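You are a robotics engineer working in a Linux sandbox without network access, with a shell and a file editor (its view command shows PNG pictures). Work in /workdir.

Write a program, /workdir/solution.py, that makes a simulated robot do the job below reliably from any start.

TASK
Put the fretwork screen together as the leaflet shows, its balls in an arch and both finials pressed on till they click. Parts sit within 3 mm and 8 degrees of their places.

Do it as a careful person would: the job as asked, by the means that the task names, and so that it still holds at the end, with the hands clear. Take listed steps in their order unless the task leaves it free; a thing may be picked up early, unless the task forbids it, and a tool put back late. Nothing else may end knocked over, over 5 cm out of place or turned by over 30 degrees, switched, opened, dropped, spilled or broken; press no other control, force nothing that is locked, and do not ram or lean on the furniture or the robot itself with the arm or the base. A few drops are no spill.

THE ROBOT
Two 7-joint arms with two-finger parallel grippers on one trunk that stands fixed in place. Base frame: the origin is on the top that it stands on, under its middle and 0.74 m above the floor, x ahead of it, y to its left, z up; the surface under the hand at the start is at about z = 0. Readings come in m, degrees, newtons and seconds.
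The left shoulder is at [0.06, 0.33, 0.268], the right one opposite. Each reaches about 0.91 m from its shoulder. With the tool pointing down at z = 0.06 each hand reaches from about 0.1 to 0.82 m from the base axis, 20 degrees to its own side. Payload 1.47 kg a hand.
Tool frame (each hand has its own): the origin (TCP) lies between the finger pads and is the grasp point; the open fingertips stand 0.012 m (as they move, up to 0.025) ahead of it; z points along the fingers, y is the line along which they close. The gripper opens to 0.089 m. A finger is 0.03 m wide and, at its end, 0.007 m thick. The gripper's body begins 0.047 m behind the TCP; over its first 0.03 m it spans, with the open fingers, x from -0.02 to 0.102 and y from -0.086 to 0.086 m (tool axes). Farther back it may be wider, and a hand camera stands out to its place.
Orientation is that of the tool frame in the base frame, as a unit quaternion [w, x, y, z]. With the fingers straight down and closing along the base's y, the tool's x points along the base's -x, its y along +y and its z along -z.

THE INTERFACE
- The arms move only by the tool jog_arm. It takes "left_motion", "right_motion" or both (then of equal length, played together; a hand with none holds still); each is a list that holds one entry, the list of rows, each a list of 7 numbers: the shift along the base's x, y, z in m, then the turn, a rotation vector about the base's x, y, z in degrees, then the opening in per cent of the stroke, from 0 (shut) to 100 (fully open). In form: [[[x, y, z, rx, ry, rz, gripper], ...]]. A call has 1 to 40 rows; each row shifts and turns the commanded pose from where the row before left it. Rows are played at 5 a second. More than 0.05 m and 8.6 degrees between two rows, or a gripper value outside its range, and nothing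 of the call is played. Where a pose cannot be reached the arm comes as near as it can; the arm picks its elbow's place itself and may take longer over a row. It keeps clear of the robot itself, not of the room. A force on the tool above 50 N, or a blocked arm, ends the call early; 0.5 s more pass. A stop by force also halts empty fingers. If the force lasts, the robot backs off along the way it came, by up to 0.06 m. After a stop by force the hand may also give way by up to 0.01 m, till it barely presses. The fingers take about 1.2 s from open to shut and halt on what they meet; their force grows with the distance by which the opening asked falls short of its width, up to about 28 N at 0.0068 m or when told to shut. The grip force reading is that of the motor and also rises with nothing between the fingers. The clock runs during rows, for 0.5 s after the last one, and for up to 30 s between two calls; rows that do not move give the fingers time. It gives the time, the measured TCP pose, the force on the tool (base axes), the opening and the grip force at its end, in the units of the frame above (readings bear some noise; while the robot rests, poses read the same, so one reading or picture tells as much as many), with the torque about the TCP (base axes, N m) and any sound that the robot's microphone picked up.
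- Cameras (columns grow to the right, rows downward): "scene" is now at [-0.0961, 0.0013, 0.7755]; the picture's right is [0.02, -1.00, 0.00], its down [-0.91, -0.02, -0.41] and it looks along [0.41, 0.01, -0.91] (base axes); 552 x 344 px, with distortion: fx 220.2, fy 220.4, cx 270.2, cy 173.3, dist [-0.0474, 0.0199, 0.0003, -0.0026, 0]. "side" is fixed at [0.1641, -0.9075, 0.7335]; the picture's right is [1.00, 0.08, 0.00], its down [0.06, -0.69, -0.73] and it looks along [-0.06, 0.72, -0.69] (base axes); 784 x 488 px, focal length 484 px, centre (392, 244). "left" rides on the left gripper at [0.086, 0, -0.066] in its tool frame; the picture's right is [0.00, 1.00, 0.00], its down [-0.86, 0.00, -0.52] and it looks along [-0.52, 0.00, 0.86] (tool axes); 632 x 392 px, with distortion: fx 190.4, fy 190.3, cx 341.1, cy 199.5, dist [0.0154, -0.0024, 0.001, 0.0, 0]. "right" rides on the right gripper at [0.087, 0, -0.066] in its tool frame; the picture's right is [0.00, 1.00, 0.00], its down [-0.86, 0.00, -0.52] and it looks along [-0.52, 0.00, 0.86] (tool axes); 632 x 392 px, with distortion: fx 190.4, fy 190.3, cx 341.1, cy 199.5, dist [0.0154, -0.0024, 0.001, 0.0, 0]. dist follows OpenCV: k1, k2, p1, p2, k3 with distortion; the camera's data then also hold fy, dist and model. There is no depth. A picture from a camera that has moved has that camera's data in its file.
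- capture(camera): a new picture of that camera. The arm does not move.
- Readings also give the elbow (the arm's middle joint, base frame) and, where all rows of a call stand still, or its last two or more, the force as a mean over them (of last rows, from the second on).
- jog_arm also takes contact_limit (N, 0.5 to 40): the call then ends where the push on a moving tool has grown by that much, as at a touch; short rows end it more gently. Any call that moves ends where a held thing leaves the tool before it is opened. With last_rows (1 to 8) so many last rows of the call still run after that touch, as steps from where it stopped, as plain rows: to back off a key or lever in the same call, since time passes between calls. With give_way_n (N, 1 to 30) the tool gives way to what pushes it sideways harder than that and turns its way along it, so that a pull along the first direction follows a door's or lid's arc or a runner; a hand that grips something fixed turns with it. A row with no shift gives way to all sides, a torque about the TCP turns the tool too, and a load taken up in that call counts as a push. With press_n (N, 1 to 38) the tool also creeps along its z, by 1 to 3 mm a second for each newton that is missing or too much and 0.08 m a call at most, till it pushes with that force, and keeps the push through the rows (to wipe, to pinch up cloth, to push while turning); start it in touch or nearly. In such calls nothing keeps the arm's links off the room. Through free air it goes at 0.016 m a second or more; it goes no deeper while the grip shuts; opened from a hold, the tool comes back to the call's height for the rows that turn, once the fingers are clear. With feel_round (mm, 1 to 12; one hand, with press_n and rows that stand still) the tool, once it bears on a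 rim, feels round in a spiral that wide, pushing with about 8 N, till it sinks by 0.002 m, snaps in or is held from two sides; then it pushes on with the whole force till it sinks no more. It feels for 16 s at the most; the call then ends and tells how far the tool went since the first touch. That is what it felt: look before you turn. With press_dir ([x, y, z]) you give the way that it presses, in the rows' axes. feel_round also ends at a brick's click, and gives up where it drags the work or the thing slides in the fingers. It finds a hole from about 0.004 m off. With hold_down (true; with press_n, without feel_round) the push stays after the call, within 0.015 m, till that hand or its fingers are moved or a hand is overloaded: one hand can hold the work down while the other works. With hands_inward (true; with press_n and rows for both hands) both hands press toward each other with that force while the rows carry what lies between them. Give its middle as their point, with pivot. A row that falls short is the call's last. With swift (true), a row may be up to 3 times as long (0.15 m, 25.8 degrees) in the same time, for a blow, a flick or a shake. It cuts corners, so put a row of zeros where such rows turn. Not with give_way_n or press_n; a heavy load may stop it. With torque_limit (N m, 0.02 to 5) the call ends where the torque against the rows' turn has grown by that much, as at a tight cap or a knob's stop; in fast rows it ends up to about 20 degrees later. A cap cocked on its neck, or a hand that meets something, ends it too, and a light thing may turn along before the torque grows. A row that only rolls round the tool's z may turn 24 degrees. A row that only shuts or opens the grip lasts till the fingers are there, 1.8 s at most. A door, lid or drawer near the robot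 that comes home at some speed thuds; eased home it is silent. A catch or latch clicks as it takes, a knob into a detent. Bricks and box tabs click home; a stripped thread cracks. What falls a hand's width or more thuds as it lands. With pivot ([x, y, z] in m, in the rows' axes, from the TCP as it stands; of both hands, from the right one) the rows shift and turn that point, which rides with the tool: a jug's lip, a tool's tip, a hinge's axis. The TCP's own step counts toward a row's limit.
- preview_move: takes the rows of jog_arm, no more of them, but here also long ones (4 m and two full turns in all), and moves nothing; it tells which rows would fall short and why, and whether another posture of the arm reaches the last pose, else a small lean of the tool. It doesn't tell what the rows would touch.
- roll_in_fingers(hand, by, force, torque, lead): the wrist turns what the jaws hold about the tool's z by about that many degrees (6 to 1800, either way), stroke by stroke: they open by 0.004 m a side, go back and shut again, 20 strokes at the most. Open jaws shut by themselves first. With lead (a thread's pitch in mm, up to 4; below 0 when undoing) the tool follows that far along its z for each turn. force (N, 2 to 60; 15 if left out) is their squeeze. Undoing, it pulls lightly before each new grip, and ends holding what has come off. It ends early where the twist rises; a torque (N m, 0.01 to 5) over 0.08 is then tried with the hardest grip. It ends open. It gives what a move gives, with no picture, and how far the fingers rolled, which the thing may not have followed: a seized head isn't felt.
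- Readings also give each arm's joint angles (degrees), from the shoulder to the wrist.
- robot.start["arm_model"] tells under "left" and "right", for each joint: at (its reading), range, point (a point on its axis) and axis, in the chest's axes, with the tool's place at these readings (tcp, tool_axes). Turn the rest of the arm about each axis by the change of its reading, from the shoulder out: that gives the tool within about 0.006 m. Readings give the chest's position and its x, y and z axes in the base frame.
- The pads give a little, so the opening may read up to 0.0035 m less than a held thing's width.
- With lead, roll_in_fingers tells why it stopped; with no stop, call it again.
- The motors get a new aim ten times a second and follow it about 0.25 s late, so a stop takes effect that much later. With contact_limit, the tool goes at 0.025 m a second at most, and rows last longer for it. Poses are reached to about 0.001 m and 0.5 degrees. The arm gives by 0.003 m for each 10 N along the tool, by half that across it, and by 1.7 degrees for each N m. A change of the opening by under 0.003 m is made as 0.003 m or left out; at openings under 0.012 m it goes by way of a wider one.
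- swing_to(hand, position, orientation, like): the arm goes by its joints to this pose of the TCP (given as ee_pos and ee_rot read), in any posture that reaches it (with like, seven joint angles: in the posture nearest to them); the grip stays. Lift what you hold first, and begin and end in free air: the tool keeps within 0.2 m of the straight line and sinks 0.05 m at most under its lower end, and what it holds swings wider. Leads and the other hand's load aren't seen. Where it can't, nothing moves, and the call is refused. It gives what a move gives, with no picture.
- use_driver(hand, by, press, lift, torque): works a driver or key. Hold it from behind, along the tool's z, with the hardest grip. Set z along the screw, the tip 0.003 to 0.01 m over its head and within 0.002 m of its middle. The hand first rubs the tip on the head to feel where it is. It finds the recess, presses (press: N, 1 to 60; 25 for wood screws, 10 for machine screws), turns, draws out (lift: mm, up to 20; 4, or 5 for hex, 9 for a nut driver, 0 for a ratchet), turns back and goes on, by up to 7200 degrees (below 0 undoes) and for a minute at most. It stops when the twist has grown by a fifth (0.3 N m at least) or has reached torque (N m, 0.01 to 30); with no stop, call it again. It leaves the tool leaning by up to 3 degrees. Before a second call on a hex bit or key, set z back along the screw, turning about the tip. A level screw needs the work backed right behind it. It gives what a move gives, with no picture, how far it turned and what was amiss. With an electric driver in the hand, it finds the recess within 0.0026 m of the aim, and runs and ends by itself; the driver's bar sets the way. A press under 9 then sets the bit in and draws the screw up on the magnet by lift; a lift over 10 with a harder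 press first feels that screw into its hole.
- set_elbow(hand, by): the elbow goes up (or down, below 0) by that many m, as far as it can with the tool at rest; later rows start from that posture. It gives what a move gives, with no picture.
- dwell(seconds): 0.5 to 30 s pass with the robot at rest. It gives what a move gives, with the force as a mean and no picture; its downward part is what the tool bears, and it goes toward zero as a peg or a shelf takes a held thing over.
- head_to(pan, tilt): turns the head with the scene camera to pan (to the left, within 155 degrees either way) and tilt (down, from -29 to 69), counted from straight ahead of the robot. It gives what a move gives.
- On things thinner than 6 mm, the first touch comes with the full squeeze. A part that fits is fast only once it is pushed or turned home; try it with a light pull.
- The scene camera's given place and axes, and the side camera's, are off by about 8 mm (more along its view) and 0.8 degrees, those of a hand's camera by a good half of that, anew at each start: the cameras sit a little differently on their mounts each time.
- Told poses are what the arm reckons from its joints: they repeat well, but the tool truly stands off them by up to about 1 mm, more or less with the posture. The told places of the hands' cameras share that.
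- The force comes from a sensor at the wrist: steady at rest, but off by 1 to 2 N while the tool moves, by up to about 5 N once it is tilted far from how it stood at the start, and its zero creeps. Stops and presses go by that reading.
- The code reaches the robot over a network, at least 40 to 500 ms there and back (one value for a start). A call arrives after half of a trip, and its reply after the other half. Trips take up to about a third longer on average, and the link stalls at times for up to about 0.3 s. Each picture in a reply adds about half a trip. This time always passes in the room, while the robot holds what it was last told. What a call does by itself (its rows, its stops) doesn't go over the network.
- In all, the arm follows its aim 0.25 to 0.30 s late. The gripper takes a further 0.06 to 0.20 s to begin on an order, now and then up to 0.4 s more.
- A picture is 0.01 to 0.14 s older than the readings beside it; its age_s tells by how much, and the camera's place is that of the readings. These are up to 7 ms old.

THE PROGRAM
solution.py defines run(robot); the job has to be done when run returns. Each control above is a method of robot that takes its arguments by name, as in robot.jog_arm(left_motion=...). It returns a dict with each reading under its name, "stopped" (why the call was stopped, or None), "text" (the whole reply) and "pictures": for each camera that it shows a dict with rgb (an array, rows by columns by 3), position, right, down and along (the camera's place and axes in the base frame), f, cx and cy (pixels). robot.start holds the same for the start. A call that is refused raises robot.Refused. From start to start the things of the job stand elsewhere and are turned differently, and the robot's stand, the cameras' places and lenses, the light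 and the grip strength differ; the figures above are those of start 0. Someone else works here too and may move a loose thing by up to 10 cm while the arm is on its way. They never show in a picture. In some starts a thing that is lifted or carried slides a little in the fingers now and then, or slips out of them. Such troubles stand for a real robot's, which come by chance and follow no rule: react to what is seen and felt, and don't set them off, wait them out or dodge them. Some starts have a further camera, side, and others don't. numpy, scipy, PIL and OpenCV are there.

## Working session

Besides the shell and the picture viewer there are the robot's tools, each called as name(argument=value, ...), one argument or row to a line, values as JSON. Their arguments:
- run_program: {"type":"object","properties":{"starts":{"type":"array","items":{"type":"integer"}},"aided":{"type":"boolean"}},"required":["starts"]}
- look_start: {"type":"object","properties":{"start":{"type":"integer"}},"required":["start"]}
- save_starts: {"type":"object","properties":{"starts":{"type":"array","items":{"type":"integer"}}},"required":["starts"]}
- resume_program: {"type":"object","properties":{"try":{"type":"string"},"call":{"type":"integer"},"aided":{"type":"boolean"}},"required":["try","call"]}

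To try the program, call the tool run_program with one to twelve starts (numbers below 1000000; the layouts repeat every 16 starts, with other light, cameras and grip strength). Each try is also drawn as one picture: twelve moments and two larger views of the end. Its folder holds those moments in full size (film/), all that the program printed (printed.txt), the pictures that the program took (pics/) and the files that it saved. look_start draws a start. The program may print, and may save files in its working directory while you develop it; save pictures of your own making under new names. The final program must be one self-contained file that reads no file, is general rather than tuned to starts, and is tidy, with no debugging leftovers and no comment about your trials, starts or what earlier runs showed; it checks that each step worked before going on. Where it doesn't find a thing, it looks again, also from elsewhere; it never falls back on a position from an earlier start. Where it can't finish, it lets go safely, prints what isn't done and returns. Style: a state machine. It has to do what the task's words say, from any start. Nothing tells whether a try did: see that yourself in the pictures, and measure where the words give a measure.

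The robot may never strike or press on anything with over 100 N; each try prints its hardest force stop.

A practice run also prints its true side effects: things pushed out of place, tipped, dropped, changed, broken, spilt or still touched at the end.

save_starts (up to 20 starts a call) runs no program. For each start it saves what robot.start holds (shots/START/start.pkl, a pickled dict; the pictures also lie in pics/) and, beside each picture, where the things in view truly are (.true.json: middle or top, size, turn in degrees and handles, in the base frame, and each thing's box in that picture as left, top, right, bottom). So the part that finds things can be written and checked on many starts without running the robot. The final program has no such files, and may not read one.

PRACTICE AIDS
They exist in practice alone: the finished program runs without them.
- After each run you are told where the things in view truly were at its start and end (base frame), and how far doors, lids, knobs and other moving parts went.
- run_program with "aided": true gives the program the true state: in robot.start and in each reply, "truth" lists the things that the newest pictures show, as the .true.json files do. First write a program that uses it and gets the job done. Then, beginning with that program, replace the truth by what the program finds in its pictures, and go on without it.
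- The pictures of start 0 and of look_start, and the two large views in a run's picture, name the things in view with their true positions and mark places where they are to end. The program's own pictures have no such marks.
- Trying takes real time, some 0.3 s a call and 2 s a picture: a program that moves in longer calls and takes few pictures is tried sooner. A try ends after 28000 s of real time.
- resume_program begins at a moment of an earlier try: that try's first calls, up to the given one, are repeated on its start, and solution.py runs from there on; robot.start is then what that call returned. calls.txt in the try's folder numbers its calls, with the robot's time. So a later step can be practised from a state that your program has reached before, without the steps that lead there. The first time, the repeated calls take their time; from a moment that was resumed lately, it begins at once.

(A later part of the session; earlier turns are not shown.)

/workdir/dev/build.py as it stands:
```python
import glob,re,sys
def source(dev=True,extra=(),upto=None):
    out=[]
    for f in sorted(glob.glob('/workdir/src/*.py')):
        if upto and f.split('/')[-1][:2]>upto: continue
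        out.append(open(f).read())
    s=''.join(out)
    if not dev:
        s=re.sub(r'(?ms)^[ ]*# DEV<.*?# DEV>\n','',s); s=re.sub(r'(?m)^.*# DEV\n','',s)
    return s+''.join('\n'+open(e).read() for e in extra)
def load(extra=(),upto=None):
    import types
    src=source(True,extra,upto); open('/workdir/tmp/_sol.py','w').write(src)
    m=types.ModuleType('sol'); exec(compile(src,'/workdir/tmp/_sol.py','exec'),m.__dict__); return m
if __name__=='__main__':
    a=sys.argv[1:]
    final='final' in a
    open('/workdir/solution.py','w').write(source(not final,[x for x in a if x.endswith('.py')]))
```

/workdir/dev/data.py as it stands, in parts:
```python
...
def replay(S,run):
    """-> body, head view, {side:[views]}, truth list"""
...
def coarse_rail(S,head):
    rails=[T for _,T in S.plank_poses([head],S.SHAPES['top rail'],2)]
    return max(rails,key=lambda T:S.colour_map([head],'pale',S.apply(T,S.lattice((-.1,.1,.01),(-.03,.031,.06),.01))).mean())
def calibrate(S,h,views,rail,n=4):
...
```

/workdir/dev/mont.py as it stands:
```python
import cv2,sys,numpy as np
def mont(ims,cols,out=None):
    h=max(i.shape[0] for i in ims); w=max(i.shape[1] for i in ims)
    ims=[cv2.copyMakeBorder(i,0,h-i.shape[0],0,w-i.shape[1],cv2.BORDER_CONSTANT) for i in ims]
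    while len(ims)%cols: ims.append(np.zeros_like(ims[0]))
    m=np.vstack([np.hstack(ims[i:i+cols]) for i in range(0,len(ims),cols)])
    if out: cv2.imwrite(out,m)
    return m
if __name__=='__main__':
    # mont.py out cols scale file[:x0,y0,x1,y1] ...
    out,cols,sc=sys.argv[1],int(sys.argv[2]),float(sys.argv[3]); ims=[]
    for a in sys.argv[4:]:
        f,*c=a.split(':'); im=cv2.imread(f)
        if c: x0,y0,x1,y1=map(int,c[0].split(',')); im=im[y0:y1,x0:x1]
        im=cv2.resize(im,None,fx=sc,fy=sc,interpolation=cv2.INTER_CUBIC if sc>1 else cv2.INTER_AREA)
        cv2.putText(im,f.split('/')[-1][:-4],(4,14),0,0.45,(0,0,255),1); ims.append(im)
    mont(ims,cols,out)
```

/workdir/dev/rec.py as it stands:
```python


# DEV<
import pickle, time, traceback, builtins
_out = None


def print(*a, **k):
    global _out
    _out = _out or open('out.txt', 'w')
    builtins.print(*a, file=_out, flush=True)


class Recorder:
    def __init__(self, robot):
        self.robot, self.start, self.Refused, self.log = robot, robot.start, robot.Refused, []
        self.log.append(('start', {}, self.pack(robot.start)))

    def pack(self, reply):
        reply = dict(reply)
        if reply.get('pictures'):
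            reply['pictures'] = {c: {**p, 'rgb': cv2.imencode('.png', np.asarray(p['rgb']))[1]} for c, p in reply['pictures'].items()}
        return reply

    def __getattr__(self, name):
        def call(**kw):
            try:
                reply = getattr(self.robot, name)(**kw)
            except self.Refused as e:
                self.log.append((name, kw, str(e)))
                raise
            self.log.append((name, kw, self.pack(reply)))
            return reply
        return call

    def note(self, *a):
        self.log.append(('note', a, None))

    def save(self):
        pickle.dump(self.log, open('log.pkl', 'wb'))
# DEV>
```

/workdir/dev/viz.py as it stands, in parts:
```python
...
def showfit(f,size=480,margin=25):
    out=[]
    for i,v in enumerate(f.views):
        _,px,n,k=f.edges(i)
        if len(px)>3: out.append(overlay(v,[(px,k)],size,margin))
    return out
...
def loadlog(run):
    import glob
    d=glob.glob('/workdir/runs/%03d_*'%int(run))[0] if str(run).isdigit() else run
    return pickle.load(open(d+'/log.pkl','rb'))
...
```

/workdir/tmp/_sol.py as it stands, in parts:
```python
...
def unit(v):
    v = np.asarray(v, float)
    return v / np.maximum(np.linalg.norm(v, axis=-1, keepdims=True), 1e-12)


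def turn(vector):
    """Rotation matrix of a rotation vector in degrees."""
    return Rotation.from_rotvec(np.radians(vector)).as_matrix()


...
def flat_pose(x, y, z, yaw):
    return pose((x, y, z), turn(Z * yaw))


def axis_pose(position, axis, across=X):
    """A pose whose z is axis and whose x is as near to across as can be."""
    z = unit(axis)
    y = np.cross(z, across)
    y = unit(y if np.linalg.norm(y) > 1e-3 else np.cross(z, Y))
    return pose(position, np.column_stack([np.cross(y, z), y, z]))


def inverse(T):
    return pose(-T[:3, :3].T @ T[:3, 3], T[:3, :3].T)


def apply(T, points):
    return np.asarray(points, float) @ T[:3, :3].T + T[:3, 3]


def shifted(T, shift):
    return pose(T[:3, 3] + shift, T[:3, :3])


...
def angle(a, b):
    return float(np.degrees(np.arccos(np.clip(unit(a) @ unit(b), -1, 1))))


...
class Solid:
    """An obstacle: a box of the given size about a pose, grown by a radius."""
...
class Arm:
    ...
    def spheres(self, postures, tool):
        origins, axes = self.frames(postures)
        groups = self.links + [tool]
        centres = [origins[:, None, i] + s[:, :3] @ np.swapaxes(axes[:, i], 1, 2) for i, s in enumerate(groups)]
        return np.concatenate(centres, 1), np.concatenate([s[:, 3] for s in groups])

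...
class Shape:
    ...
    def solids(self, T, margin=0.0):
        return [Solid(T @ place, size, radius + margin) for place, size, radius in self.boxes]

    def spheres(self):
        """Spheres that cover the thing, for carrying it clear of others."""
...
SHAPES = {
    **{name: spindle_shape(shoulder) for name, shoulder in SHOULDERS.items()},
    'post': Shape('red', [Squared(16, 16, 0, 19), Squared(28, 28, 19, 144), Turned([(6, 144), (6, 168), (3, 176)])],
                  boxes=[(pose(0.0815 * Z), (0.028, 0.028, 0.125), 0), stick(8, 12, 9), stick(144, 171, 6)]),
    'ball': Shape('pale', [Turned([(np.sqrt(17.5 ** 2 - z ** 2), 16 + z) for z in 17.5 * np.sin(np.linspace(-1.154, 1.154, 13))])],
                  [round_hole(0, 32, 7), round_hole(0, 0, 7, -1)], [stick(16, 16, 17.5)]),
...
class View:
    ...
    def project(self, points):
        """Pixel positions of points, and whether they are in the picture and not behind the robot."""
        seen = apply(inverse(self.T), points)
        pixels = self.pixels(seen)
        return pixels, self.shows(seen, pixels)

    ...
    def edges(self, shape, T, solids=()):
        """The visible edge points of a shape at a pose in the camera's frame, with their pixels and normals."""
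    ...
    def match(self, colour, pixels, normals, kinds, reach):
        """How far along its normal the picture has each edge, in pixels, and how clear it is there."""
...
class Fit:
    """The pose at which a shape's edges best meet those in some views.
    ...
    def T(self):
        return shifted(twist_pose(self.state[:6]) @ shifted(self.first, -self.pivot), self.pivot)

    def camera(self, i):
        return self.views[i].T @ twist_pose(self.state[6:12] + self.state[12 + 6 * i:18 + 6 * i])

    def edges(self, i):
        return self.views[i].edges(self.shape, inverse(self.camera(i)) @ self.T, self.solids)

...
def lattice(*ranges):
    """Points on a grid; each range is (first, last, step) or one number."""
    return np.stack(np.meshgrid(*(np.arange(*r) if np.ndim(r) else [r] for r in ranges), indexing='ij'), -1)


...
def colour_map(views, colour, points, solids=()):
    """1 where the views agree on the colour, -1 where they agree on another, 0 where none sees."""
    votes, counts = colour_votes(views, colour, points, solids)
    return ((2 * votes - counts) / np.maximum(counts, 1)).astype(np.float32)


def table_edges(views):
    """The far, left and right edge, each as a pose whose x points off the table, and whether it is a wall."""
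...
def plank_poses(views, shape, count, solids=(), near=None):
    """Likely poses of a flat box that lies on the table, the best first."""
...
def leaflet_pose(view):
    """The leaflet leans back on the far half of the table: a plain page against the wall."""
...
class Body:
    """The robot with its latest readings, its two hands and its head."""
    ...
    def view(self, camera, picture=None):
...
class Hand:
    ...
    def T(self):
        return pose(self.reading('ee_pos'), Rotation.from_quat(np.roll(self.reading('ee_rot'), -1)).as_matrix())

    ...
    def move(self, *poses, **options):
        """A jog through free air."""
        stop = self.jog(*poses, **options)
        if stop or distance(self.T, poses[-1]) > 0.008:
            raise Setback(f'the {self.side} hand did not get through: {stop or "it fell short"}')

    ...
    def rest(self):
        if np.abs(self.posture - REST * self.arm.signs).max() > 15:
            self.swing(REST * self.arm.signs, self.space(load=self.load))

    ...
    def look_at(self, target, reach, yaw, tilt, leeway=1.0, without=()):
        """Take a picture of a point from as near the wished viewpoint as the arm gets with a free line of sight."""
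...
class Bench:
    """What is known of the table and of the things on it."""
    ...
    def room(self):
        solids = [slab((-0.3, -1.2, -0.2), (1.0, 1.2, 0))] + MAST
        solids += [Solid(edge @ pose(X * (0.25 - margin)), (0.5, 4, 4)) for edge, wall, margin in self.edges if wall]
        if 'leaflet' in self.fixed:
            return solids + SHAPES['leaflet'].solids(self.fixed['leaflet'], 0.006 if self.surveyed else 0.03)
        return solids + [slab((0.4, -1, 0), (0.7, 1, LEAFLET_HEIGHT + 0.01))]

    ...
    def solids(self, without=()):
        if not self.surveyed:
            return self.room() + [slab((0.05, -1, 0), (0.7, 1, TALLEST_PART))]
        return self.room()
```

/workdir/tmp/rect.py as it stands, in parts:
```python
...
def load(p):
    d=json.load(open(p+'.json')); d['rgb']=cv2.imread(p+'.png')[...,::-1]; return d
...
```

```bash
cd /workdir && ls runs/002_start0/pics/*.png runs/003_start0/pics/*.png | tr '\n' ' ' && cat > tmp/a.py <<'E'
import sys; sys.path.insert(0,'dev')
from data import *
S=build.load()
b,views,truth=replay(S,'/workdir/runs/009_start0')
ims=[np.ascontiguousarray(v.rgb[...,::-1]) for v in views['right'][4:]]+[np.ascontiguousarray(v.rgb[...,::-1]) for v in views['left'][7:9]]
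mont(ims,2,'tmp/m.png')
E
python3 tmp/a.py
```

```text
runs/002_start0/pics/000_left.png runs/002_start0/pics/000_right.png runs/002_start0/pics/000_scene.png runs/002_start0/pics/000_side.png runs/002_start0/pics/002_left.png runs/002_start0/pics/008_left.png runs/002_start0/pics/011_left.png runs/002_start0/pics/013_left.png runs/002_start0/pics/017_left.png runs/002_start0/pics/019_left.png runs/002_start0/pics/021_right.png runs/002_start0/pics/024_right.png runs/002_start0/pics/026_right.png runs/002_start0/pics/027_side.png runs/002_start0/pics/028_scene.png runs/003_start0/pics/000_left.png runs/003_start0/pics/000_right.png runs/003_start0/pics/000_scene.png runs/003_start0/pics/000_side.png runs/003_start0/pics/005_right.png runs/003_start0/pics/008_right.png runs/003_start0/pics/009_left.png runs/003_start0/pics/012_right.png runs/003_start0/pics/013_left.png runs/003_start0/pics/016_right.png runs/003_start0/pics/017_left.png runs/003_start0/pics/019_right.png runs/003_start0/pics/020_left.png runs/003_start0/pics/023_right.png runs/003_start0/pics/024_left.png runs/003_start0/pics/028_left.png runs/003_start0/pics/030_left.png runs/003_start0/pics/032_left.png runs/003_start0/pics/037_right.png runs/003_start0/pics/038_left.png runs/003_start0/pics/041_right.png runs/003_start0/pics/050_scene.png runs/003_start0/pics/053_left.png runs/003_start0/pics/056_left.png runs/003_start0/pics/061_right.png runs/003_start0/pics/062_left.png runs/003_start0/pics/064_right.png 
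```

View /workdir/tmp/m.png

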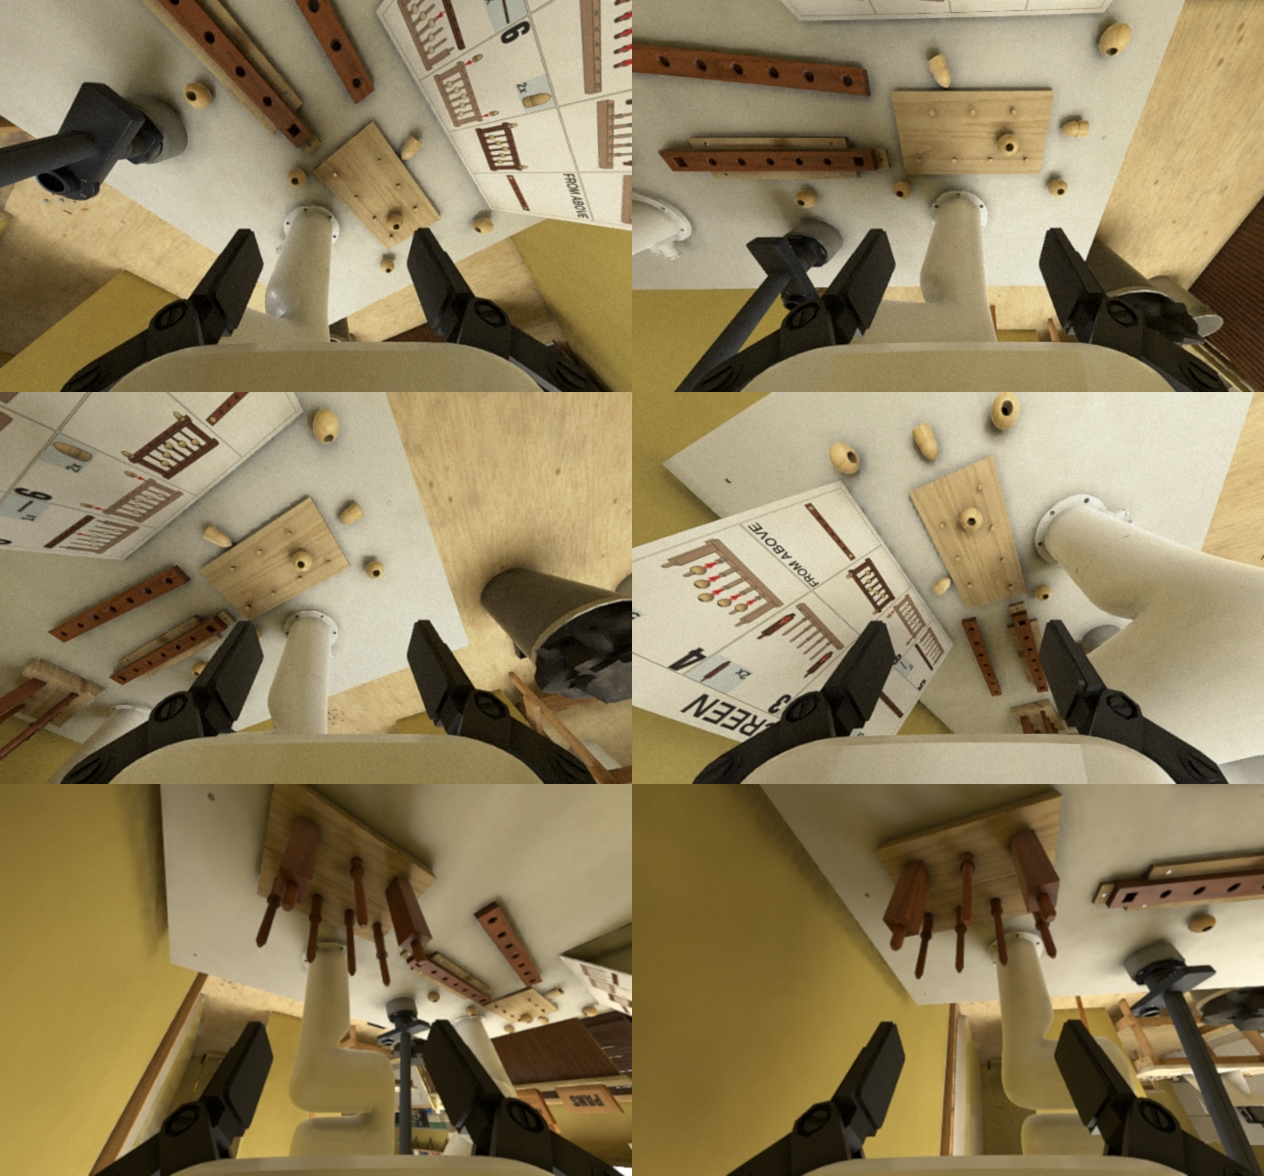

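```bash
cd /workdir && python3 dev/mont.py tmp/m.png 5 0.42 runs/002_start0/pics/0{08,11,13,17,19}_left.png runs/002_start0/pics/0{21,24,26}_right.png runs/003_start0/pics/0{05,08,12,16,19,23,37,41,61,64}_right.png runs/003_start0/pics/0{09,13,17,20,24,28,30,32,38,53,56,62}_left.png; cat tmp/rect.py
```

```text
import sys,json,cv2,numpy as np
sys.path.insert(0,'/workdir/dev'); from cam0 import *
def load(p):
    d=json.load(open(p+'.json')); d['rgb']=cv2.imread(p+'.png')[...,::-1]; return d
def plane(pic,o,u,v,ur,vr,res=0.0001,grid=0.005):
    us=np.arange(ur[0],ur[1],res); vs=np.arange(vr[1],vr[0],-res)
    G=np.array(o)+us[None,:,None]*np.array(u)+vs[:,None,None]*np.array(v)
    uv,d=project(pic,G)
    im=cv2.remap(np.ascontiguousarray(pic['rgb'][...,::-1]),uv[...,0].astype(np.float32),uv[...,1].astype(np.float32),cv2.INTER_CUBIC)
    im=(255*(im/255.)**0.7).astype(np.uint8); ov=im.copy()
    for k in range(-100,100):
        t=k*grid; r=int(round((vr[1]-t)/res)); c=int(round((t-ur[0])/res))
        cv2.line(ov,(0,r),(9999,r),(255,0,0),1); cv2.line(ov,(c,0),(c,9999),(255,0,0),1)
        cv2.putText(im,'%g'%round(t*1000,1),(0,r),0,.4,(255,255,255)); cv2.putText(im,'%g'%round(t*1000,1),(c,10),0,.4,(255,255,255))
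    return cv2.addWeighted(im,.8,ov,.2,0)
if __name__=='__main__':
    a=plane(load('runs/003_start0/pics/064_right'),[.28,.05,.43-.143],[1,0,0],[0,0,1],(-.02,.02),(-.01,.08))
    b=plane(load('runs/003_start0/pics/061_right'),[.28,.13,.36-.143],[1,0,0],[0,0,1],(-.02,.02),(-.01,.17),0.0002)
    from mont import mont
    mont([a,b],2,'tmp/a.png')
```

View /workdir/tmp/m.png

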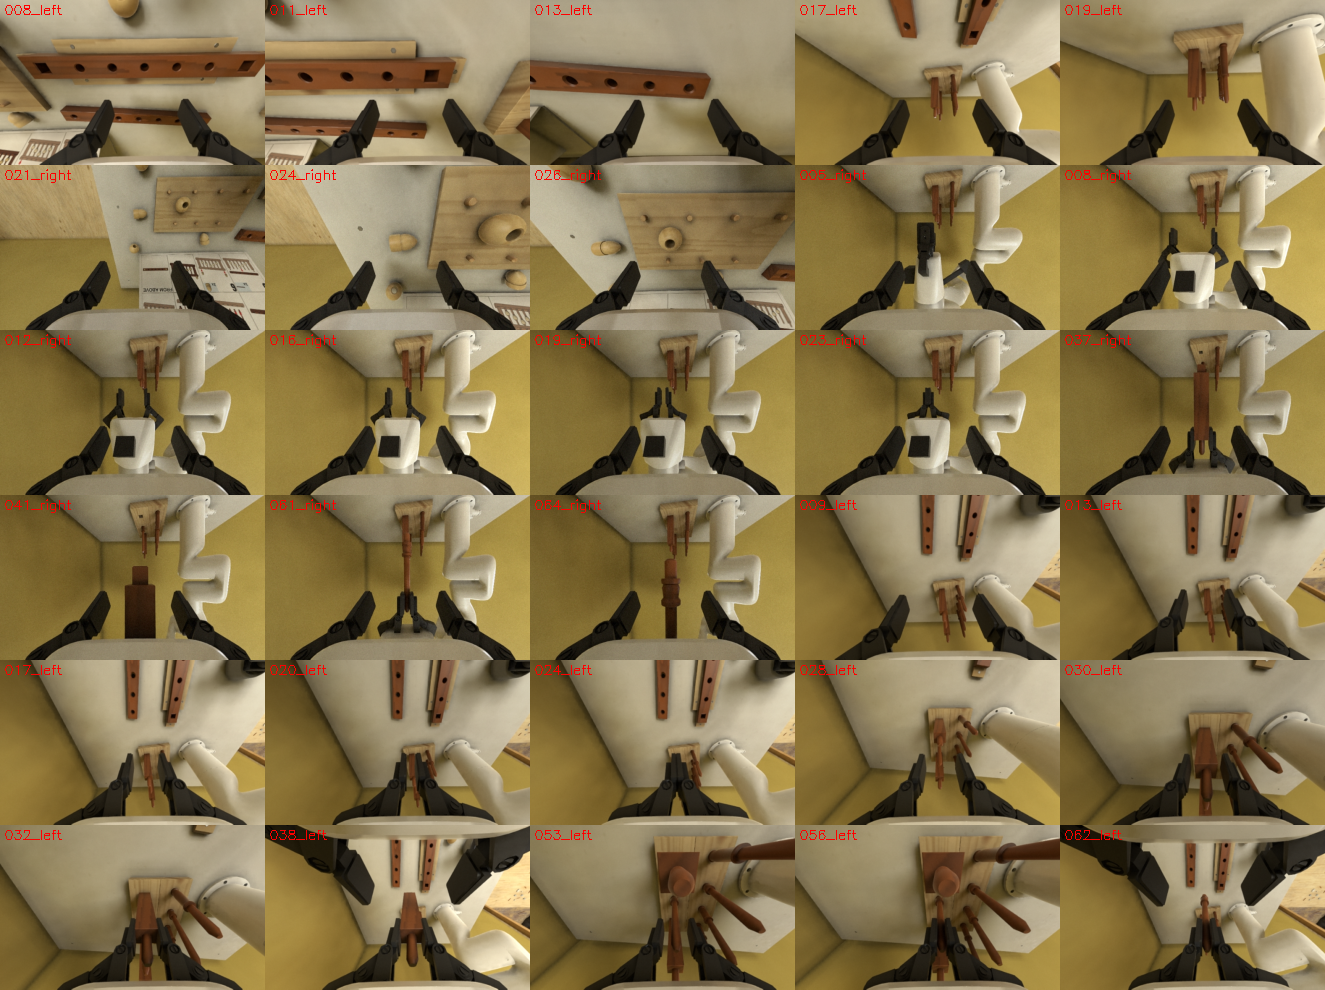

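```bash
cd /workdir && cat >> dev/data.py <<'E'
def prepared(S,run):
    b,views,truth=replay(S,run); rail=coarse_rail(S,views['scene'][0]); fits={}
    for h in b.hands: fits[h.side]=calibrate(S,h,views[h.side],rail)
    return b,views,truth,fits
def rectify(view,o,u,v,ur,vr,res):
    us=np.arange(ur[0],ur[1],res); vs=np.arange(vr[1],vr[0],-res)
    G=np.array(o)+us[None,:,None]*np.array(u)+vs[:,None,None]*np.array(v)
    px,ok=view.project(G)
    return cv2.remap(np.ascontiguousarray(view.rgb[...,::-1]),px[...,0].astype(np.float32),px[...,1].astype(np.float32),cv2.INTER_CUBIC)
def gridded(im,ur,vr,res,grid=0.005):
    im=(255*(im/max(np.percentile(im,99),1)).clip(0,1)**0.7).astype(np.uint8); ov=im.copy()
    for k in range(-100,100):
        t=k*grid; r=int(round((vr[1]-t)/res)); c=int(round((t-ur[0])/res))
        cv2.line(ov,(0,r),(9999,r),(255,0,0),1); cv2.line(ov,(c,0),(c,9999),(255,0,0),1)
        if k%2==0: cv2.putText(im,'%g'%round(t*1000,1),(0,r),0,.35,(255,255,255))
    return cv2.addWeighted(im,.8,ov,.2,0)
E
cat > dev/e6.py <<'E'
def run(robot):
    robot = Recorder(robot)
    try:
        survey(robot)
    except Exception:
        builtins.print(traceback.format_exc())
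    robot.save()


def survey(robot):
    bench = Bench(); body = Body(robot, bench)
    views = [body.view(c, robot.start['pictures'][c]) for c in ('scene', 'left', 'right')]
    views = [v for v, c in zip(views, ('scene', 'left', 'right')) if body.whites[c][0][1] > 300]
    def walls(views, margin):
        sph = np.vstack([h.spheres() for h in body.hands])
        bench.edges = [(e, w, min(margin, -(apply(inverse(e), sph[:, :3])[:, 0] + sph[:, 3]).max() - 0.01)) for e, w in table_edges(views)]
    walls(views, 0.025)
    for h in body.hands:
        h.move(shifted(h.T, Z * 0.06))
    for h in sorted(body.hands, key=lambda h: h.T[1, 3] * h.arm.mirror, reverse=True):
        h.rest()
    body.call('head_to', pan=0, tilt=66)
    head = body.view('scene'); robot.note('head')
    walls([head], 0.025)
    bench.fixed['leaflet'] = leaflet_pose(head)[1]
    truth = {(t['name'], tuple(t['centre'])): t for t in robot.capture(camera='scene')['truth'] + robot.start['truth']}.values()
    rails = [T for _, T in plank_poses([head], SHAPES['top rail'], 2)]
    def jig(T): return colour_map([head], 'pale', apply(T, lattice((-.1, .1, .01), (-.03, .031, .06), .01))).mean()
    rail = max(rails, key=jig); c = rail[:3, 3] + Z * 0.026
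    things = [Solid(flat_pose(*t['centre'], t['yaw']), t['size'], 0.004) for t in truth if t['name'] != 'leaflet']
    for h in body.hands[::-1]:
        s = -h.arm.mirror
        bench.solids = lambda without=(): Bench.solids(bench)
        for spot in [(c + X * 0.03, 0.30, -90 * s, 10), (c, 0.31, 180, 25), (c, 0.31, 90 * s, 25), (c + X * 0.04, 0.30, 0, -10)]:
            h.look_at(*spot)
        bench.solids = lambda without=(): bench.room() + things
        if s > 0:
            up = np.array([t['centre'] for t in truth if 'spindle' in t['name'] or 'post' in t['name']]).mean(0)
            spots = [(up * [1, 1, 0] + Z * z, r, yaw, -70) for yaw, z, r in ((-40, .07, .2), (0, .07, .2), (30, .07, .2), (-70, .07, .2), (-20, .14, .18))]
        else:
            spots = [(np.array(t['centre']), 0.13, yaw, tilt) for t in truth if 'finial' in t['name'] for yaw, tilt in ((180, 0), (90, 20), (0, -40))]
            spots += [(np.array(t['centre']), 0.13, yaw, tilt) for t in truth if 'ball' in t['name'] and t['tilt'] > 30 for yaw, tilt in ((180, 0), (90, 20), (0, -40))][:3]
            spots += [(np.array(t['centre']), 0.14, yaw, tilt) for t in truth if 'top rail' in t['name'] for yaw, tilt in ((180, 0), (0, 0))]
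            spots += [(c + Y * y, 0.14, yaw, tilt) for y in (0, -0.13) for yaw, tilt in ((180, 0), (90, 0))]
        for spot in spots:
            try:
                h.look_at(*spot); robot.note('look', h.side, spot)
            except Setback as e:
                builtins.print('setback', e)
        h.rest()
E
python3 dev/build.py dev/rec.py dev/e6.py; python3 - <<'E'
import json,glob
for s in range(16):
    t={}
    for f in glob.glob(f'/workdir/shots/{s}/pics/*.true.json')+glob.glob(f'/workdir/shots/{s+16}/pics/*.true.json'):
        d=json.load(open(f)); d=d if isinstance(d,list) else d.get('things',d)
        for x in d: t[(x['name'],tuple(round(c,2) for c in x['centre']))]=x
    def f(n): return ' '.join('(%d,%d,%d|%d)'%(*[1000*c for c in x['centre']],x.get('tilt',0) if n in('ball','finial') else x['yaw']) for x in t.values() if n in x['name'])
    print(s,'rail',f('bottom'),'top',f('top rail'),'blk',f('block'),'leaf',f('leaflet'),'\n   B',f('ball'),'F',f('finial'))
E
```

```text
0 rail  top (327,-15,9|85) blk  leaf (484,-329,133|-89) 
   B (110,-24,16|0) (128,-219,16|0) (219,-420,28|0) (360,-559,17|65) (132,-528,16|0) F (242,-533,12|96) (323,-312,12|96)
1 rail  top (275,-41,9|-94) blk (325,288,13|-98) leaf (480,-408,133|-89) 
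   B (123,-451,16|0) (330,-292,16|0) (119,-554,16|0) (192,-578,16|0) (208,-454,28|0) F (145,-237,12|96) (347,-486,12|97)
2 rail (190,-150,13|-90) top (296,-132,9|-89) blk  leaf (477,-375,133|-90) 
   B (163,-690,16|0) (278,-544,28|0) (324,-636,16|0) (329,-431,16|0) (119,-481,16|0) F (232,-415,24|96) (116,-574,12|96)
3 rail (190,-50,13|-90) top (260,-38,9|-95) blk  leaf  
   B (122,-249,16|0) (246,-493,28|0) (256,-324,28|0) (328,-436,16|0) (242,-577,16|0) F (114,-416,12|96) (130,-522,12|96)
4 rail  top (356,-122,9|90) blk  leaf (505,-366,133|-90) 
   B (265,-266,17|65) (114,-495,16|0) (139,-591,16|0) (205,-676,16|0) (219,-438,28|0) F (279,-146,12|96) (343,-416,12|96)
5 rail  top (297,-111,9|-91) blk  leaf  
   B (201,-366,20|57) (339,-418,16|0) (185,-658,16|0) (342,-482,16|0) (105,-635,16|0) F (271,-671,12|96) (137,-551,12|96)
6 rail (190,-150,13|-90) top (481,59,9|-86) blk  leaf  
   B (275,-178,16|0) (247,-559,28|0) (122,-502,16|0) (198,-736,17|90) (145,-651,16|0) F (145,-583,20|0) (351,-471,12|96)
7 rail  top (275,147,9|-83) blk  leaf (494,-100,133|-87) 
   B (353,185,16|0) (356,-207,16|180) (326,-263,16|0) (256,-382,16|0) (272,-302,28|0) F (117,23,12|96) (125,-112,12|96)
8 rail  top (426,148,9|40) blk  leaf (486,-240,133|-96) 
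   B (95,75,16|0) (234,-195,28|0) (168,-361,17|115) (116,-249,16|0) (227,-489,16|0) F (315,-411,24|96) (97,-128,12|96)
9 rail  top (307,-78,9|-88) blk  leaf (514,-339,133|-90) 
   B (197,-577,28|2) (262,-434,28|0) (336,-563,16|0) (337,-475,16|0) (119,-574,16|0) F (318,-316,12|96) (220,-642,12|98)
10 rail  top (323,-16,9|-90) blk (302,339,13|-110) leaf (496,-380,133|-89) 
   B (327,-552,16|0) (304,-245,16|0) (154,-577,16|0) (122,-496,16|0) (174,-282,28|0) F (125,-224,12|96) (258,-516,24|96)
11 rail  top (311,-92,9|97) blk  leaf (488,-374,133|-96) 
   B (116,-420,17|115) (108,-588,16|0) (324,-542,16|0) (273,-676,16|0) (306,-317,16|0) F (255,-622,24|96) (109,-459,12|96)
12 rail (190,-150,13|-90) top (312,-146,9|-91) blk  leaf (483,-363,133|-91) 
   B (340,-540,16|0) (334,-463,16|0) (347,-655,16|180) (135,-688,16|0) (108,-606,16|0) F (229,-661,12|96) (90,-456,12|96)
13 rail  top (257,-159,9|-90) blk (308,190,13|-80) leaf  
   B (126,-192,16|0) (111,-619,16|0) (343,-555,16|0) (188,-583,28|0) (246,-415,28|0) F (349,-323,12|96) (106,-474,12|96)
14 rail (190,-50,13|-90) top (305,3,9|-92) blk  leaf  
   B (246,-263,16|1) (240,-584,16|0) (331,-451,16|0) (318,-354,16|0) (340,-546,16|0) F (243,-528,24|96) (173,-582,12|96)
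15 rail  top (279,143,9|-85) blk  leaf (506,-176,133|-90) 
   B (351,158,16|0) (341,-211,16|0) (91,-61,16|0) (96,-232,16|0) (263,-354,16|0) F (220,-281,24|96) (93,-168,12|96)
```

run_program(
  starts=[0,6],
  aided=true,
)

```text
start 0: the program ran to its end; ended at 178 s after 107 calls; force stops 0; side effects: none; picture: runs/010_start0/film.png
truly, at the start (base frame, m): low spindle middle [0.205, 0.377, 0.086], turned -82.0 degrees; maple ball middle [0.11, -0.024, 0.016], turned -161.0 degrees; middle spindle middle [0.189, 0.496, 0.086], turned -82.0 degrees; maple ball middle [0.128, -0.219, 0.016], turned -135.0 degrees; high spindle middle [0.213, 0.317, 0.086], turned -82.0 degrees; maple ball middle [0.219, -0.42, 0.028], turned -123.0 degrees; middle spindle middle [0.197, 0.436, 0.086], turned -82.0 degrees; maple ball middle [0.36, -0.559, 0.017], turned -100.0 degrees; low spindle middle [0.276, 0.416, 0.086], turned -82.0 degrees; maple ball middle [0.132, -0.528, 0.016], turned 92.0 degrees; end post middle [0.266, 0.491, 0.095], turned -82.0 degrees; end post middle [0.285, 0.342, 0.095], turned -82.0 degrees; top rail middle [0.327, -0.015, 0.009], turned 85.0 degrees; acorn finial middle [0.242, -0.533, 0.012], turned 28.0 degrees; acorn finial middle [0.323, -0.312, 0.012], turned 139.0 degrees; leaflet middle [0.484, -0.329, 0.133], turned -89.0 degrees
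truly, at the end (base frame, m): low spindle middle [0.205, 0.377, 0.086], turned -82.0 degrees; maple ball middle [0.11, -0.024, 0.016], turned -161.0 degrees; middle spindle middle [0.189, 0.496, 0.086], turned -82.0 degrees; maple ball middle [0.128, -0.219, 0.016], turned -135.0 degrees; high spindle middle [0.213, 0.317, 0.086], turned -82.0 degrees; maple ball middle [0.219, -0.42, 0.028], turned -123.0 degrees; middle spindle middle [0.197, 0.436, 0.086], turned -82.0 degrees; maple ball middle [0.36, -0.559, 0.017], turned -100.0 degrees; low spindle middle [0.276, 0.416, 0.086], turned -82.0 degrees; maple ball middle [0.132, -0.528, 0.016], turned 92.0 degrees; end post middle [0.266, 0.491, 0.095], turned -82.0 degrees; end post middle [0.285, 0.342, 0.095], turned -82.0 degrees; top rail middle [0.327, -0.015, 0.009], turned 85.0 degrees; acorn finial middle [0.242, -0.533, 0.012], turned 28.0 degrees; acorn finial middle [0.323, -0.312, 0.012], turned 139.0 degrees
setback the right arm would not swing: it found no way there; nothing moved

start 6: the program ran to its end; ended at 175 s after 106 calls; force stops 0; side effects: none; picture: runs/010_start6/film.png
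truly, at the start (base frame, m): low spindle middle [0.177, 0.183, 0.086], turned -84.0 degrees; maple ball middle [0.275, -0.178, 0.016], turned -65.0 degrees; middle spindle middle [0.165, 0.302, 0.086], turned -84.0 degrees; maple ball middle [0.247, -0.559, 0.028], turned 13.0 degrees; high spindle middle [0.183, 0.123, 0.086], turned -84.0 degrees; maple ball middle [0.122, -0.502, 0.016], turned -43.0 degrees; middle spindle middle [0.171, 0.243, 0.086], turned -84.0 degrees; maple ball middle [0.198, -0.736, 0.017], turned -1.0 degrees; low spindle middle [0.249, 0.22, 0.086], turned -84.0 degrees; maple ball middle [0.145, -0.651, 0.016], turned -31.0 degrees; end post middle [0.241, 0.295, 0.095], turned -84.0 degrees; end post middle [0.256, 0.146, 0.095], turned -84.0 degrees; top rail middle [0.481, 0.059, 0.009], turned -86.0 degrees; acorn finial middle [0.145, -0.583, 0.02], turned 158.0 degrees; acorn finial middle [0.351, -0.471, 0.012], turned 15.0 degrees; bottom rail middle [0.19, -0.15, 0.013], turned -90.0 degrees
truly, at the end (base frame, m): low spindle middle [0.177, 0.183, 0.086], turned -84.0 degrees; maple ball middle [0.275, -0.178, 0.016], turned -65.0 degrees; middle spindle middle [0.165, 0.302, 0.086], turned -84.0 degrees; maple ball middle [0.247, -0.559, 0.028], turned 13.0 degrees; high spindle middle [0.183, 0.123, 0.086], turned -84.0 degrees; maple ball middle [0.122, -0.502, 0.016], turned -43.0 degrees; middle spindle middle [0.171, 0.243, 0.086], turned -84.0 degrees; maple ball middle [0.198, -0.736, 0.017], turned -1.0 degrees; low spindle middle [0.249, 0.22, 0.086], turned -84.0 degrees; maple ball middle [0.145, -0.651, 0.016], turned -31.0 degrees; end post middle [0.241, 0.295, 0.095], turned -84.0 degrees; end post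 middle [0.256, 0.146, 0.095], turned -84.0 degrees; top rail middle [0.481, 0.059, 0.009], turned -86.0 degrees; acorn finial middle [0.145, -0.583, 0.02], turned 158.0 degrees; acorn finial middle [0.351, -0.471, 0.012], turned 15.0 degrees
```

```bash
cd /workdir && cat > tmp/a.py <<'E'
import sys; sys.path.insert(0,'dev')
from data import *
S=build.load()
log=loadlog('/workdir/runs/010_start0')
for i,(n,kw,r) in enumerate(log):
    if isinstance(r,str):
        prev=[x for x in log[:i] if isinstance(x[2],dict) and 'right_ee_pos' in x[2]][-1][2]
        print(kw,prev['right_joint angles'],prev['right_ee_pos'])
out=[]
for run in ('/workdir/runs/010_start0','/workdir/runs/010_start6'):
  b,views,truth,fits=prepared(S,run)
  print({k:len(v) for k,v in views.items()})
  vs=views['left'][4:]
  for name in ('low spindle','middle spindle','high spindle','end post'):
    best=None
    for t in truth:
        if t['name']!=name: continue
        sh=S.SHAPES['post' if 'post' in name else name]
        f=S.Fit(sh,S.flat_pose(*t['centre'][:2],.007,t['yaw']),views['left'],(2,2,.3,.3,.3,2),reach=.003)
        print(name,f.T[:3,3]-[*t['centre'][:2],.007],round(f.quality,2))
        for v in vs:
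            d=np.linalg.norm(v.eye-f.T[:3,3]-[0,0,.07])
            if v.project(f.T[:3,3]+np.array([[0,0,0],[0,0,.15]]))[1].all() and (best is None or d<best[0]): best=(d,v,f.T[:3,3])
    d,v,p=best; u=S.unit(np.cross(S.Z,v.eye-p))
    out.append(gridded(rectify(v,p,u,S.Z,(-.02,.02),(0.01,.18),.00022),(-.02,.02),(0.01,.18),.00022))
mont(out,8,'tmp/m.png')
E
python3 tmp/a.py
```

```text
{'hand': 'right', 'position': [0.13213738841493286, -0.12930836307491, 0.0836569282127059], 'like': [-76.04720283899053, 49.668015519779956, 146.55480585047437, 177.38128303194995, -45.46097852288279, 54.92664915487463, 109.99999999999999], 'orientation': [5.190346090625089e-17, 0.9953961983671787, -1.9965691320060515e-17, 0.09584575252022401]} [-49.0, -24.7, 118.0, 125.3, 21.7, 55.6, 144.7] [0.2062, 0.0728, 0.084]
{'left': 9, 'right': 18, 'scene': 2}
low spindle [ 0.0004  0.0009 -0.0001] 0.48
low spindle [0.0001 0.002  0.    ] 0.44
middle spindle [ 0.0002  0.0015 -0.0001] 0.59
middle spindle [ 0.0005  0.0019 -0.0001] 0.55
high spindle [0.0004 0.001  0.    ] 0.65
end post [0.0006 0.0015 0.0002] 0.6
end post [0.0016 0.0012 0.0003] 0.69
{'left': 9, 'right': 19, 'scene': 2}
low spindle [-0.0004  0.0009  0.0001] 0.51
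low spindle [-0.0012  0.0001  0.    ] 0.44
middle spindle [0.0001 0.0016 0.0001] 0.43
middle spindle [-0.0009  0.0005  0.0002] 0.64
high spindle [-0.0012  0.0011  0.0004] 0.73
end post [-0.0005  0.0003  0.    ] 0.58
end post [-0.0006 -0.0002  0.0003] 0.7
```

View /workdir/tmp/m.png

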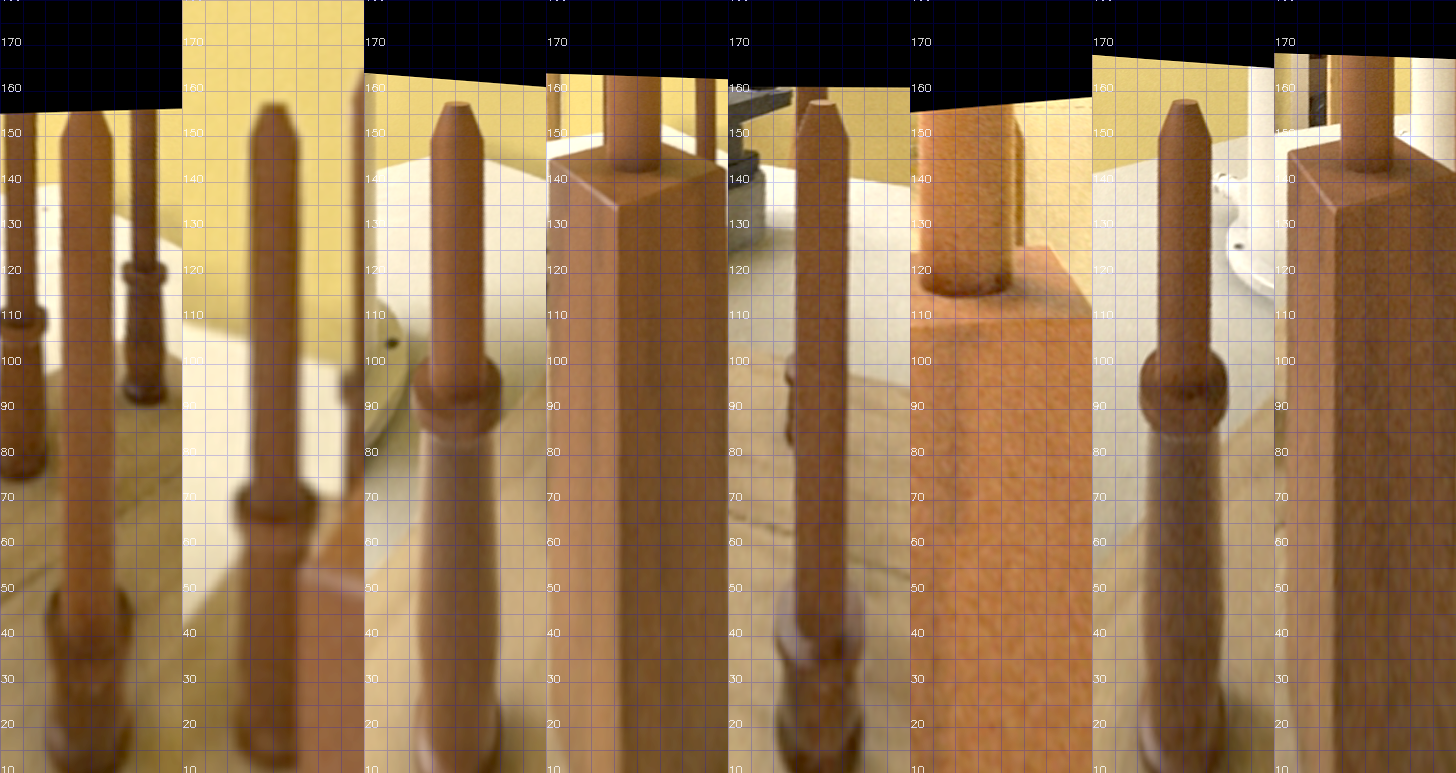

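```bash
cd /workdir && cat > tmp/a.py <<'E'
import sys; sys.path.insert(0,'dev')
from data import *
S=build.load()
out=[]
for run in ('/workdir/runs/010_start0','/workdir/runs/010_start6'):
  b,views,truth,fits=prepared(S,run)
  vs=views['right'][4:]
  for t in truth:
    if not('finial' in t['name'] or ('ball' in t['name'] and t['tilt']>30)): continue
    c=np.array(t['centre'])
    near=[v for v in vs if np.linalg.norm(v.eye-c)<.2 and v.project(c)[1]]
    sh=S.SHAPES['finial' if 'finial' in t['name'] else 'ball']
    best=None
    for yaw in range(0,360,20):
        ax=S.turn(S.Z*yaw)@S.turn(S.Y*t['tilt'])@S.Z
        T=S.axis_pose(c-ax*sh.middle[2],ax)
        f=S.Fit(sh,T,near,(2,2,1,8,8,8),reach=.004)
        if best is None or f.quality>best.quality: best=f
        if t['tilt']<5: break
    f=best; print(t['name'],t['tilt'],len(near),(S.apply(f.T,sh.middle)-c).round(4),round(S.angle(f.T[:3,2],S.Z),1),round(f.quality,2))
    out+=showfit(f,240,8)[:3]
mont(out,6,'tmp/m.png')
E
python3 tmp/a.py
```

```text
maple ball 65 5 [-0.0004  0.0011  0.0018] 66.0 0.79
acorn finial 96 5 [-0.0004  0.0001  0.0008] 97.4 0.75
acorn finial 96 3 [-0.0001 -0.0003  0.0008] 95.4 0.79
maple ball 90 3 [-0.0001 -0.0013  0.0009] 91.7 0.82
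acorn finial 0 3 [ 0.001  -0.0011  0.0001] 1.6 0.77
acorn finial 96 3 [ 0.0012 -0.0008  0.    ] 93.5 0.67
```

View /workdir/tmp/m.png

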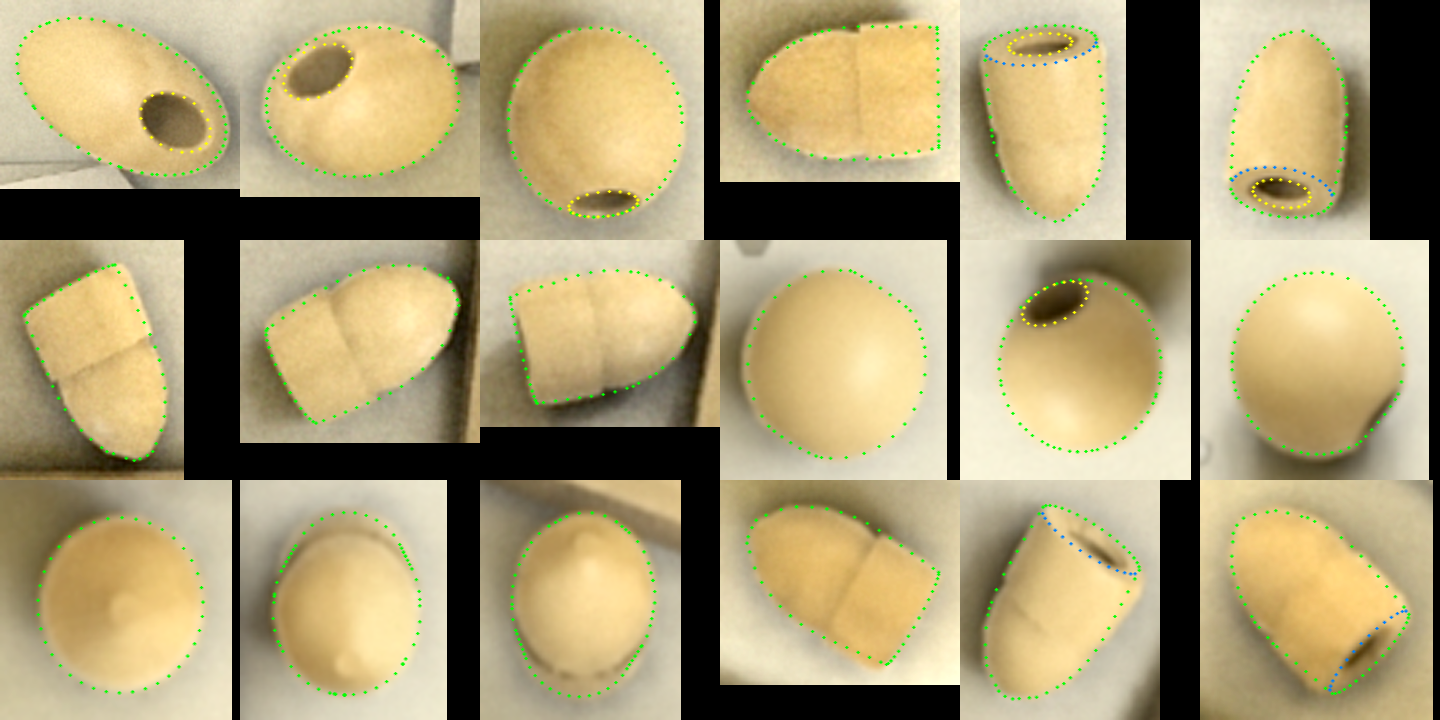

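```bash
cd /workdir && cat > tmp/a.py <<'E'
import sys; sys.path.insert(0,'dev')
from data import *
import collections
S=build.load()
out=[]; res=collections.defaultdict(list)
def collect(name,f,key):
    for i,v in enumerate(f.views):
        seen,px,n,k=f.edges(i)
        if len(px)<4: continue
        off,tr=v.match(f.shape.colour,px,n,k,np.full(len(px),3.))
        loc=S.apply(S.inverse(f.T)@f.camera(i),seen)
        for l,o,t,kk,s in zip(loc,off,tr,k,seen):
            if t>.5: res[(name,int(kk),key(l,kk))].append(o*np.linalg.norm(s)/190*1000*(s[2]/np.linalg.norm(s))**1.5)
for run in ('/workdir/runs/010_start0','/workdir/runs/010_start6'):
  b,views,truth,fits=prepared(S,run)
  vs=views['right'][4:]
  for t in truth:
    c=np.array(t['centre'])
    near=[v for v in vs if np.linalg.norm(v.eye-c)<.2 and v.project(c)[1]]
    if not near: continue
    if 'finial' in t['name'] or 'ball' in t['name']:
      name='finial' if 'finial' in t['name'] else 'ball'; sh=S.SHAPES[name]
      best=None
      for yaw in range(0,360,20):
        ax=S.turn(S.Z*yaw)@S.turn(S.Y*t['tilt'])@S.Z
        f=S.Fit(sh,S.axis_pose(c-ax*sh.middle[2],ax),near,(2,2,1,8,8,8),reach=.004)
        if best is None or f.quality>best.quality: best=f
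        if t['tilt']<5: break
      if best.quality>.6: collect(name,best,lambda l,k:round(l[2]*1000/3)*3)
    if 'rail' in t['name']:
      sh=S.SHAPES[t['name']]
      f=S.Fit(sh,S.flat_pose(*c[:2],0,t['yaw']),near,(3,3,.5,.2,.2,2),reach=.004); print(t['name'],f.quality,len(near),f.T[:3,3]-c)
      collect(t['name'],f,lambda l,k:(abs(l[0])>.13) if k==2 else (round(l[2]*1000),abs(l[0])>.179))
      for x in (0,.05,.155,-.155):
        p=S.apply(f.T,[x,0,sh.high[2]]); v=min(near,key=lambda v:np.linalg.norm(v.eye-p)+(0 if v.project(p)[1] else 1)+S.angle(v.eye-p,S.Z)*.003)
        if run.endswith('0'): out.append(gridded(rectify(v,p,f.T[:3,0],f.T[:3,1],(-.015,.015),(-.02,.02),.0001),(-.015,.015),(-.02,.02),.0001))
for k in sorted(res,key=str): print(k,len(res[k]),round(np.median(res[k]),2),end=' | ')
mont(out,4,'tmp/m.png')
E
python3 tmp/a.py
```

```text
top rail 0.7297535984625129 2 [-0.0005  0.0001 -0.009 ]
bottom rail 0.8002217917573441 3 [-0.0002 -0.0003 -0.0126]
top rail 0.6602280112107675 2 [ 0.0013 -0.0011 -0.009 ]
bottom rail 0.8466312636073146 2 [ 0.0005 -0.001  -0.0125]
('ball', 0, 0) 36 0.18 | ('ball', 0, 12) 137 0.1 | ('ball', 0, 15) 133 0.08 | ('ball', 0, 18) 123 0.08 | ('ball', 0, 21) 45 0.26 | ('ball', 0, 24) 129 0.13 | ('ball', 0, 27) 221 0.11 | ('ball', 0, 3) 64 0.1 | ('ball', 0, 30) 68 -0.0 | ('ball', 0, 33) 46 0.05 | ('ball', 0, 6) 121 0.13 | ('ball', 0, 9) 174 0.22 | ('ball', 2, 33) 399 0.01 | ('bottom rail', 0, (13, np.True_)) 2 0.66 | ('bottom rail', 0, (22, np.True_)) 3 0.4 | ('bottom rail', 0, (26, np.False_)) 252 -0.18 | ('bottom rail', 0, (26, np.True_)) 23 0.08 | ('bottom rail', 0, (4, np.True_)) 1 0.24 | ('bottom rail', 1, (26, np.False_)) 51 -0.15 | ('bottom rail', 2, np.False_) 407 -0.05 | ('bottom rail', 2, np.True_) 191 -0.13 | ('finial', 0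, 0) 207 -0.01 | ('finial', 0, 12) 26 0.44 | ('finial', 0, 15) 25 0.04 | ('finial', 0, 18) 40 -0.51 | ('finial', 0, 21) 25 -0.22 | ('finial', 0, 24) 80 -0.15 | ('finial', 0, 27) 25 0.18 | ('finial', 0, 3) 22 0.84 | ('finial', 0, 30) 54 0.11 | ('finial', 0, 33) 26 0.15 | ('finial', 0, 36) 45 0.01 | ('finial', 0, 39) 57 -0.33 | ('finial', 0, 6) 23 0.71 | ('finial', 0, 9) 26 0.65 | ('finial', 1, 0) 56 0.18 | ('finial', 2, 0) 56 0.16 | ('top rail', 0, (18, np.False_)) 329 -0.12 | ('top rail', 0, (18, np.True_)) 25 0.18 | ('top rail', 2, np.False_) 373 -0.53 | ('top rail', 2, np.True_) 132 -0.45 | 
```

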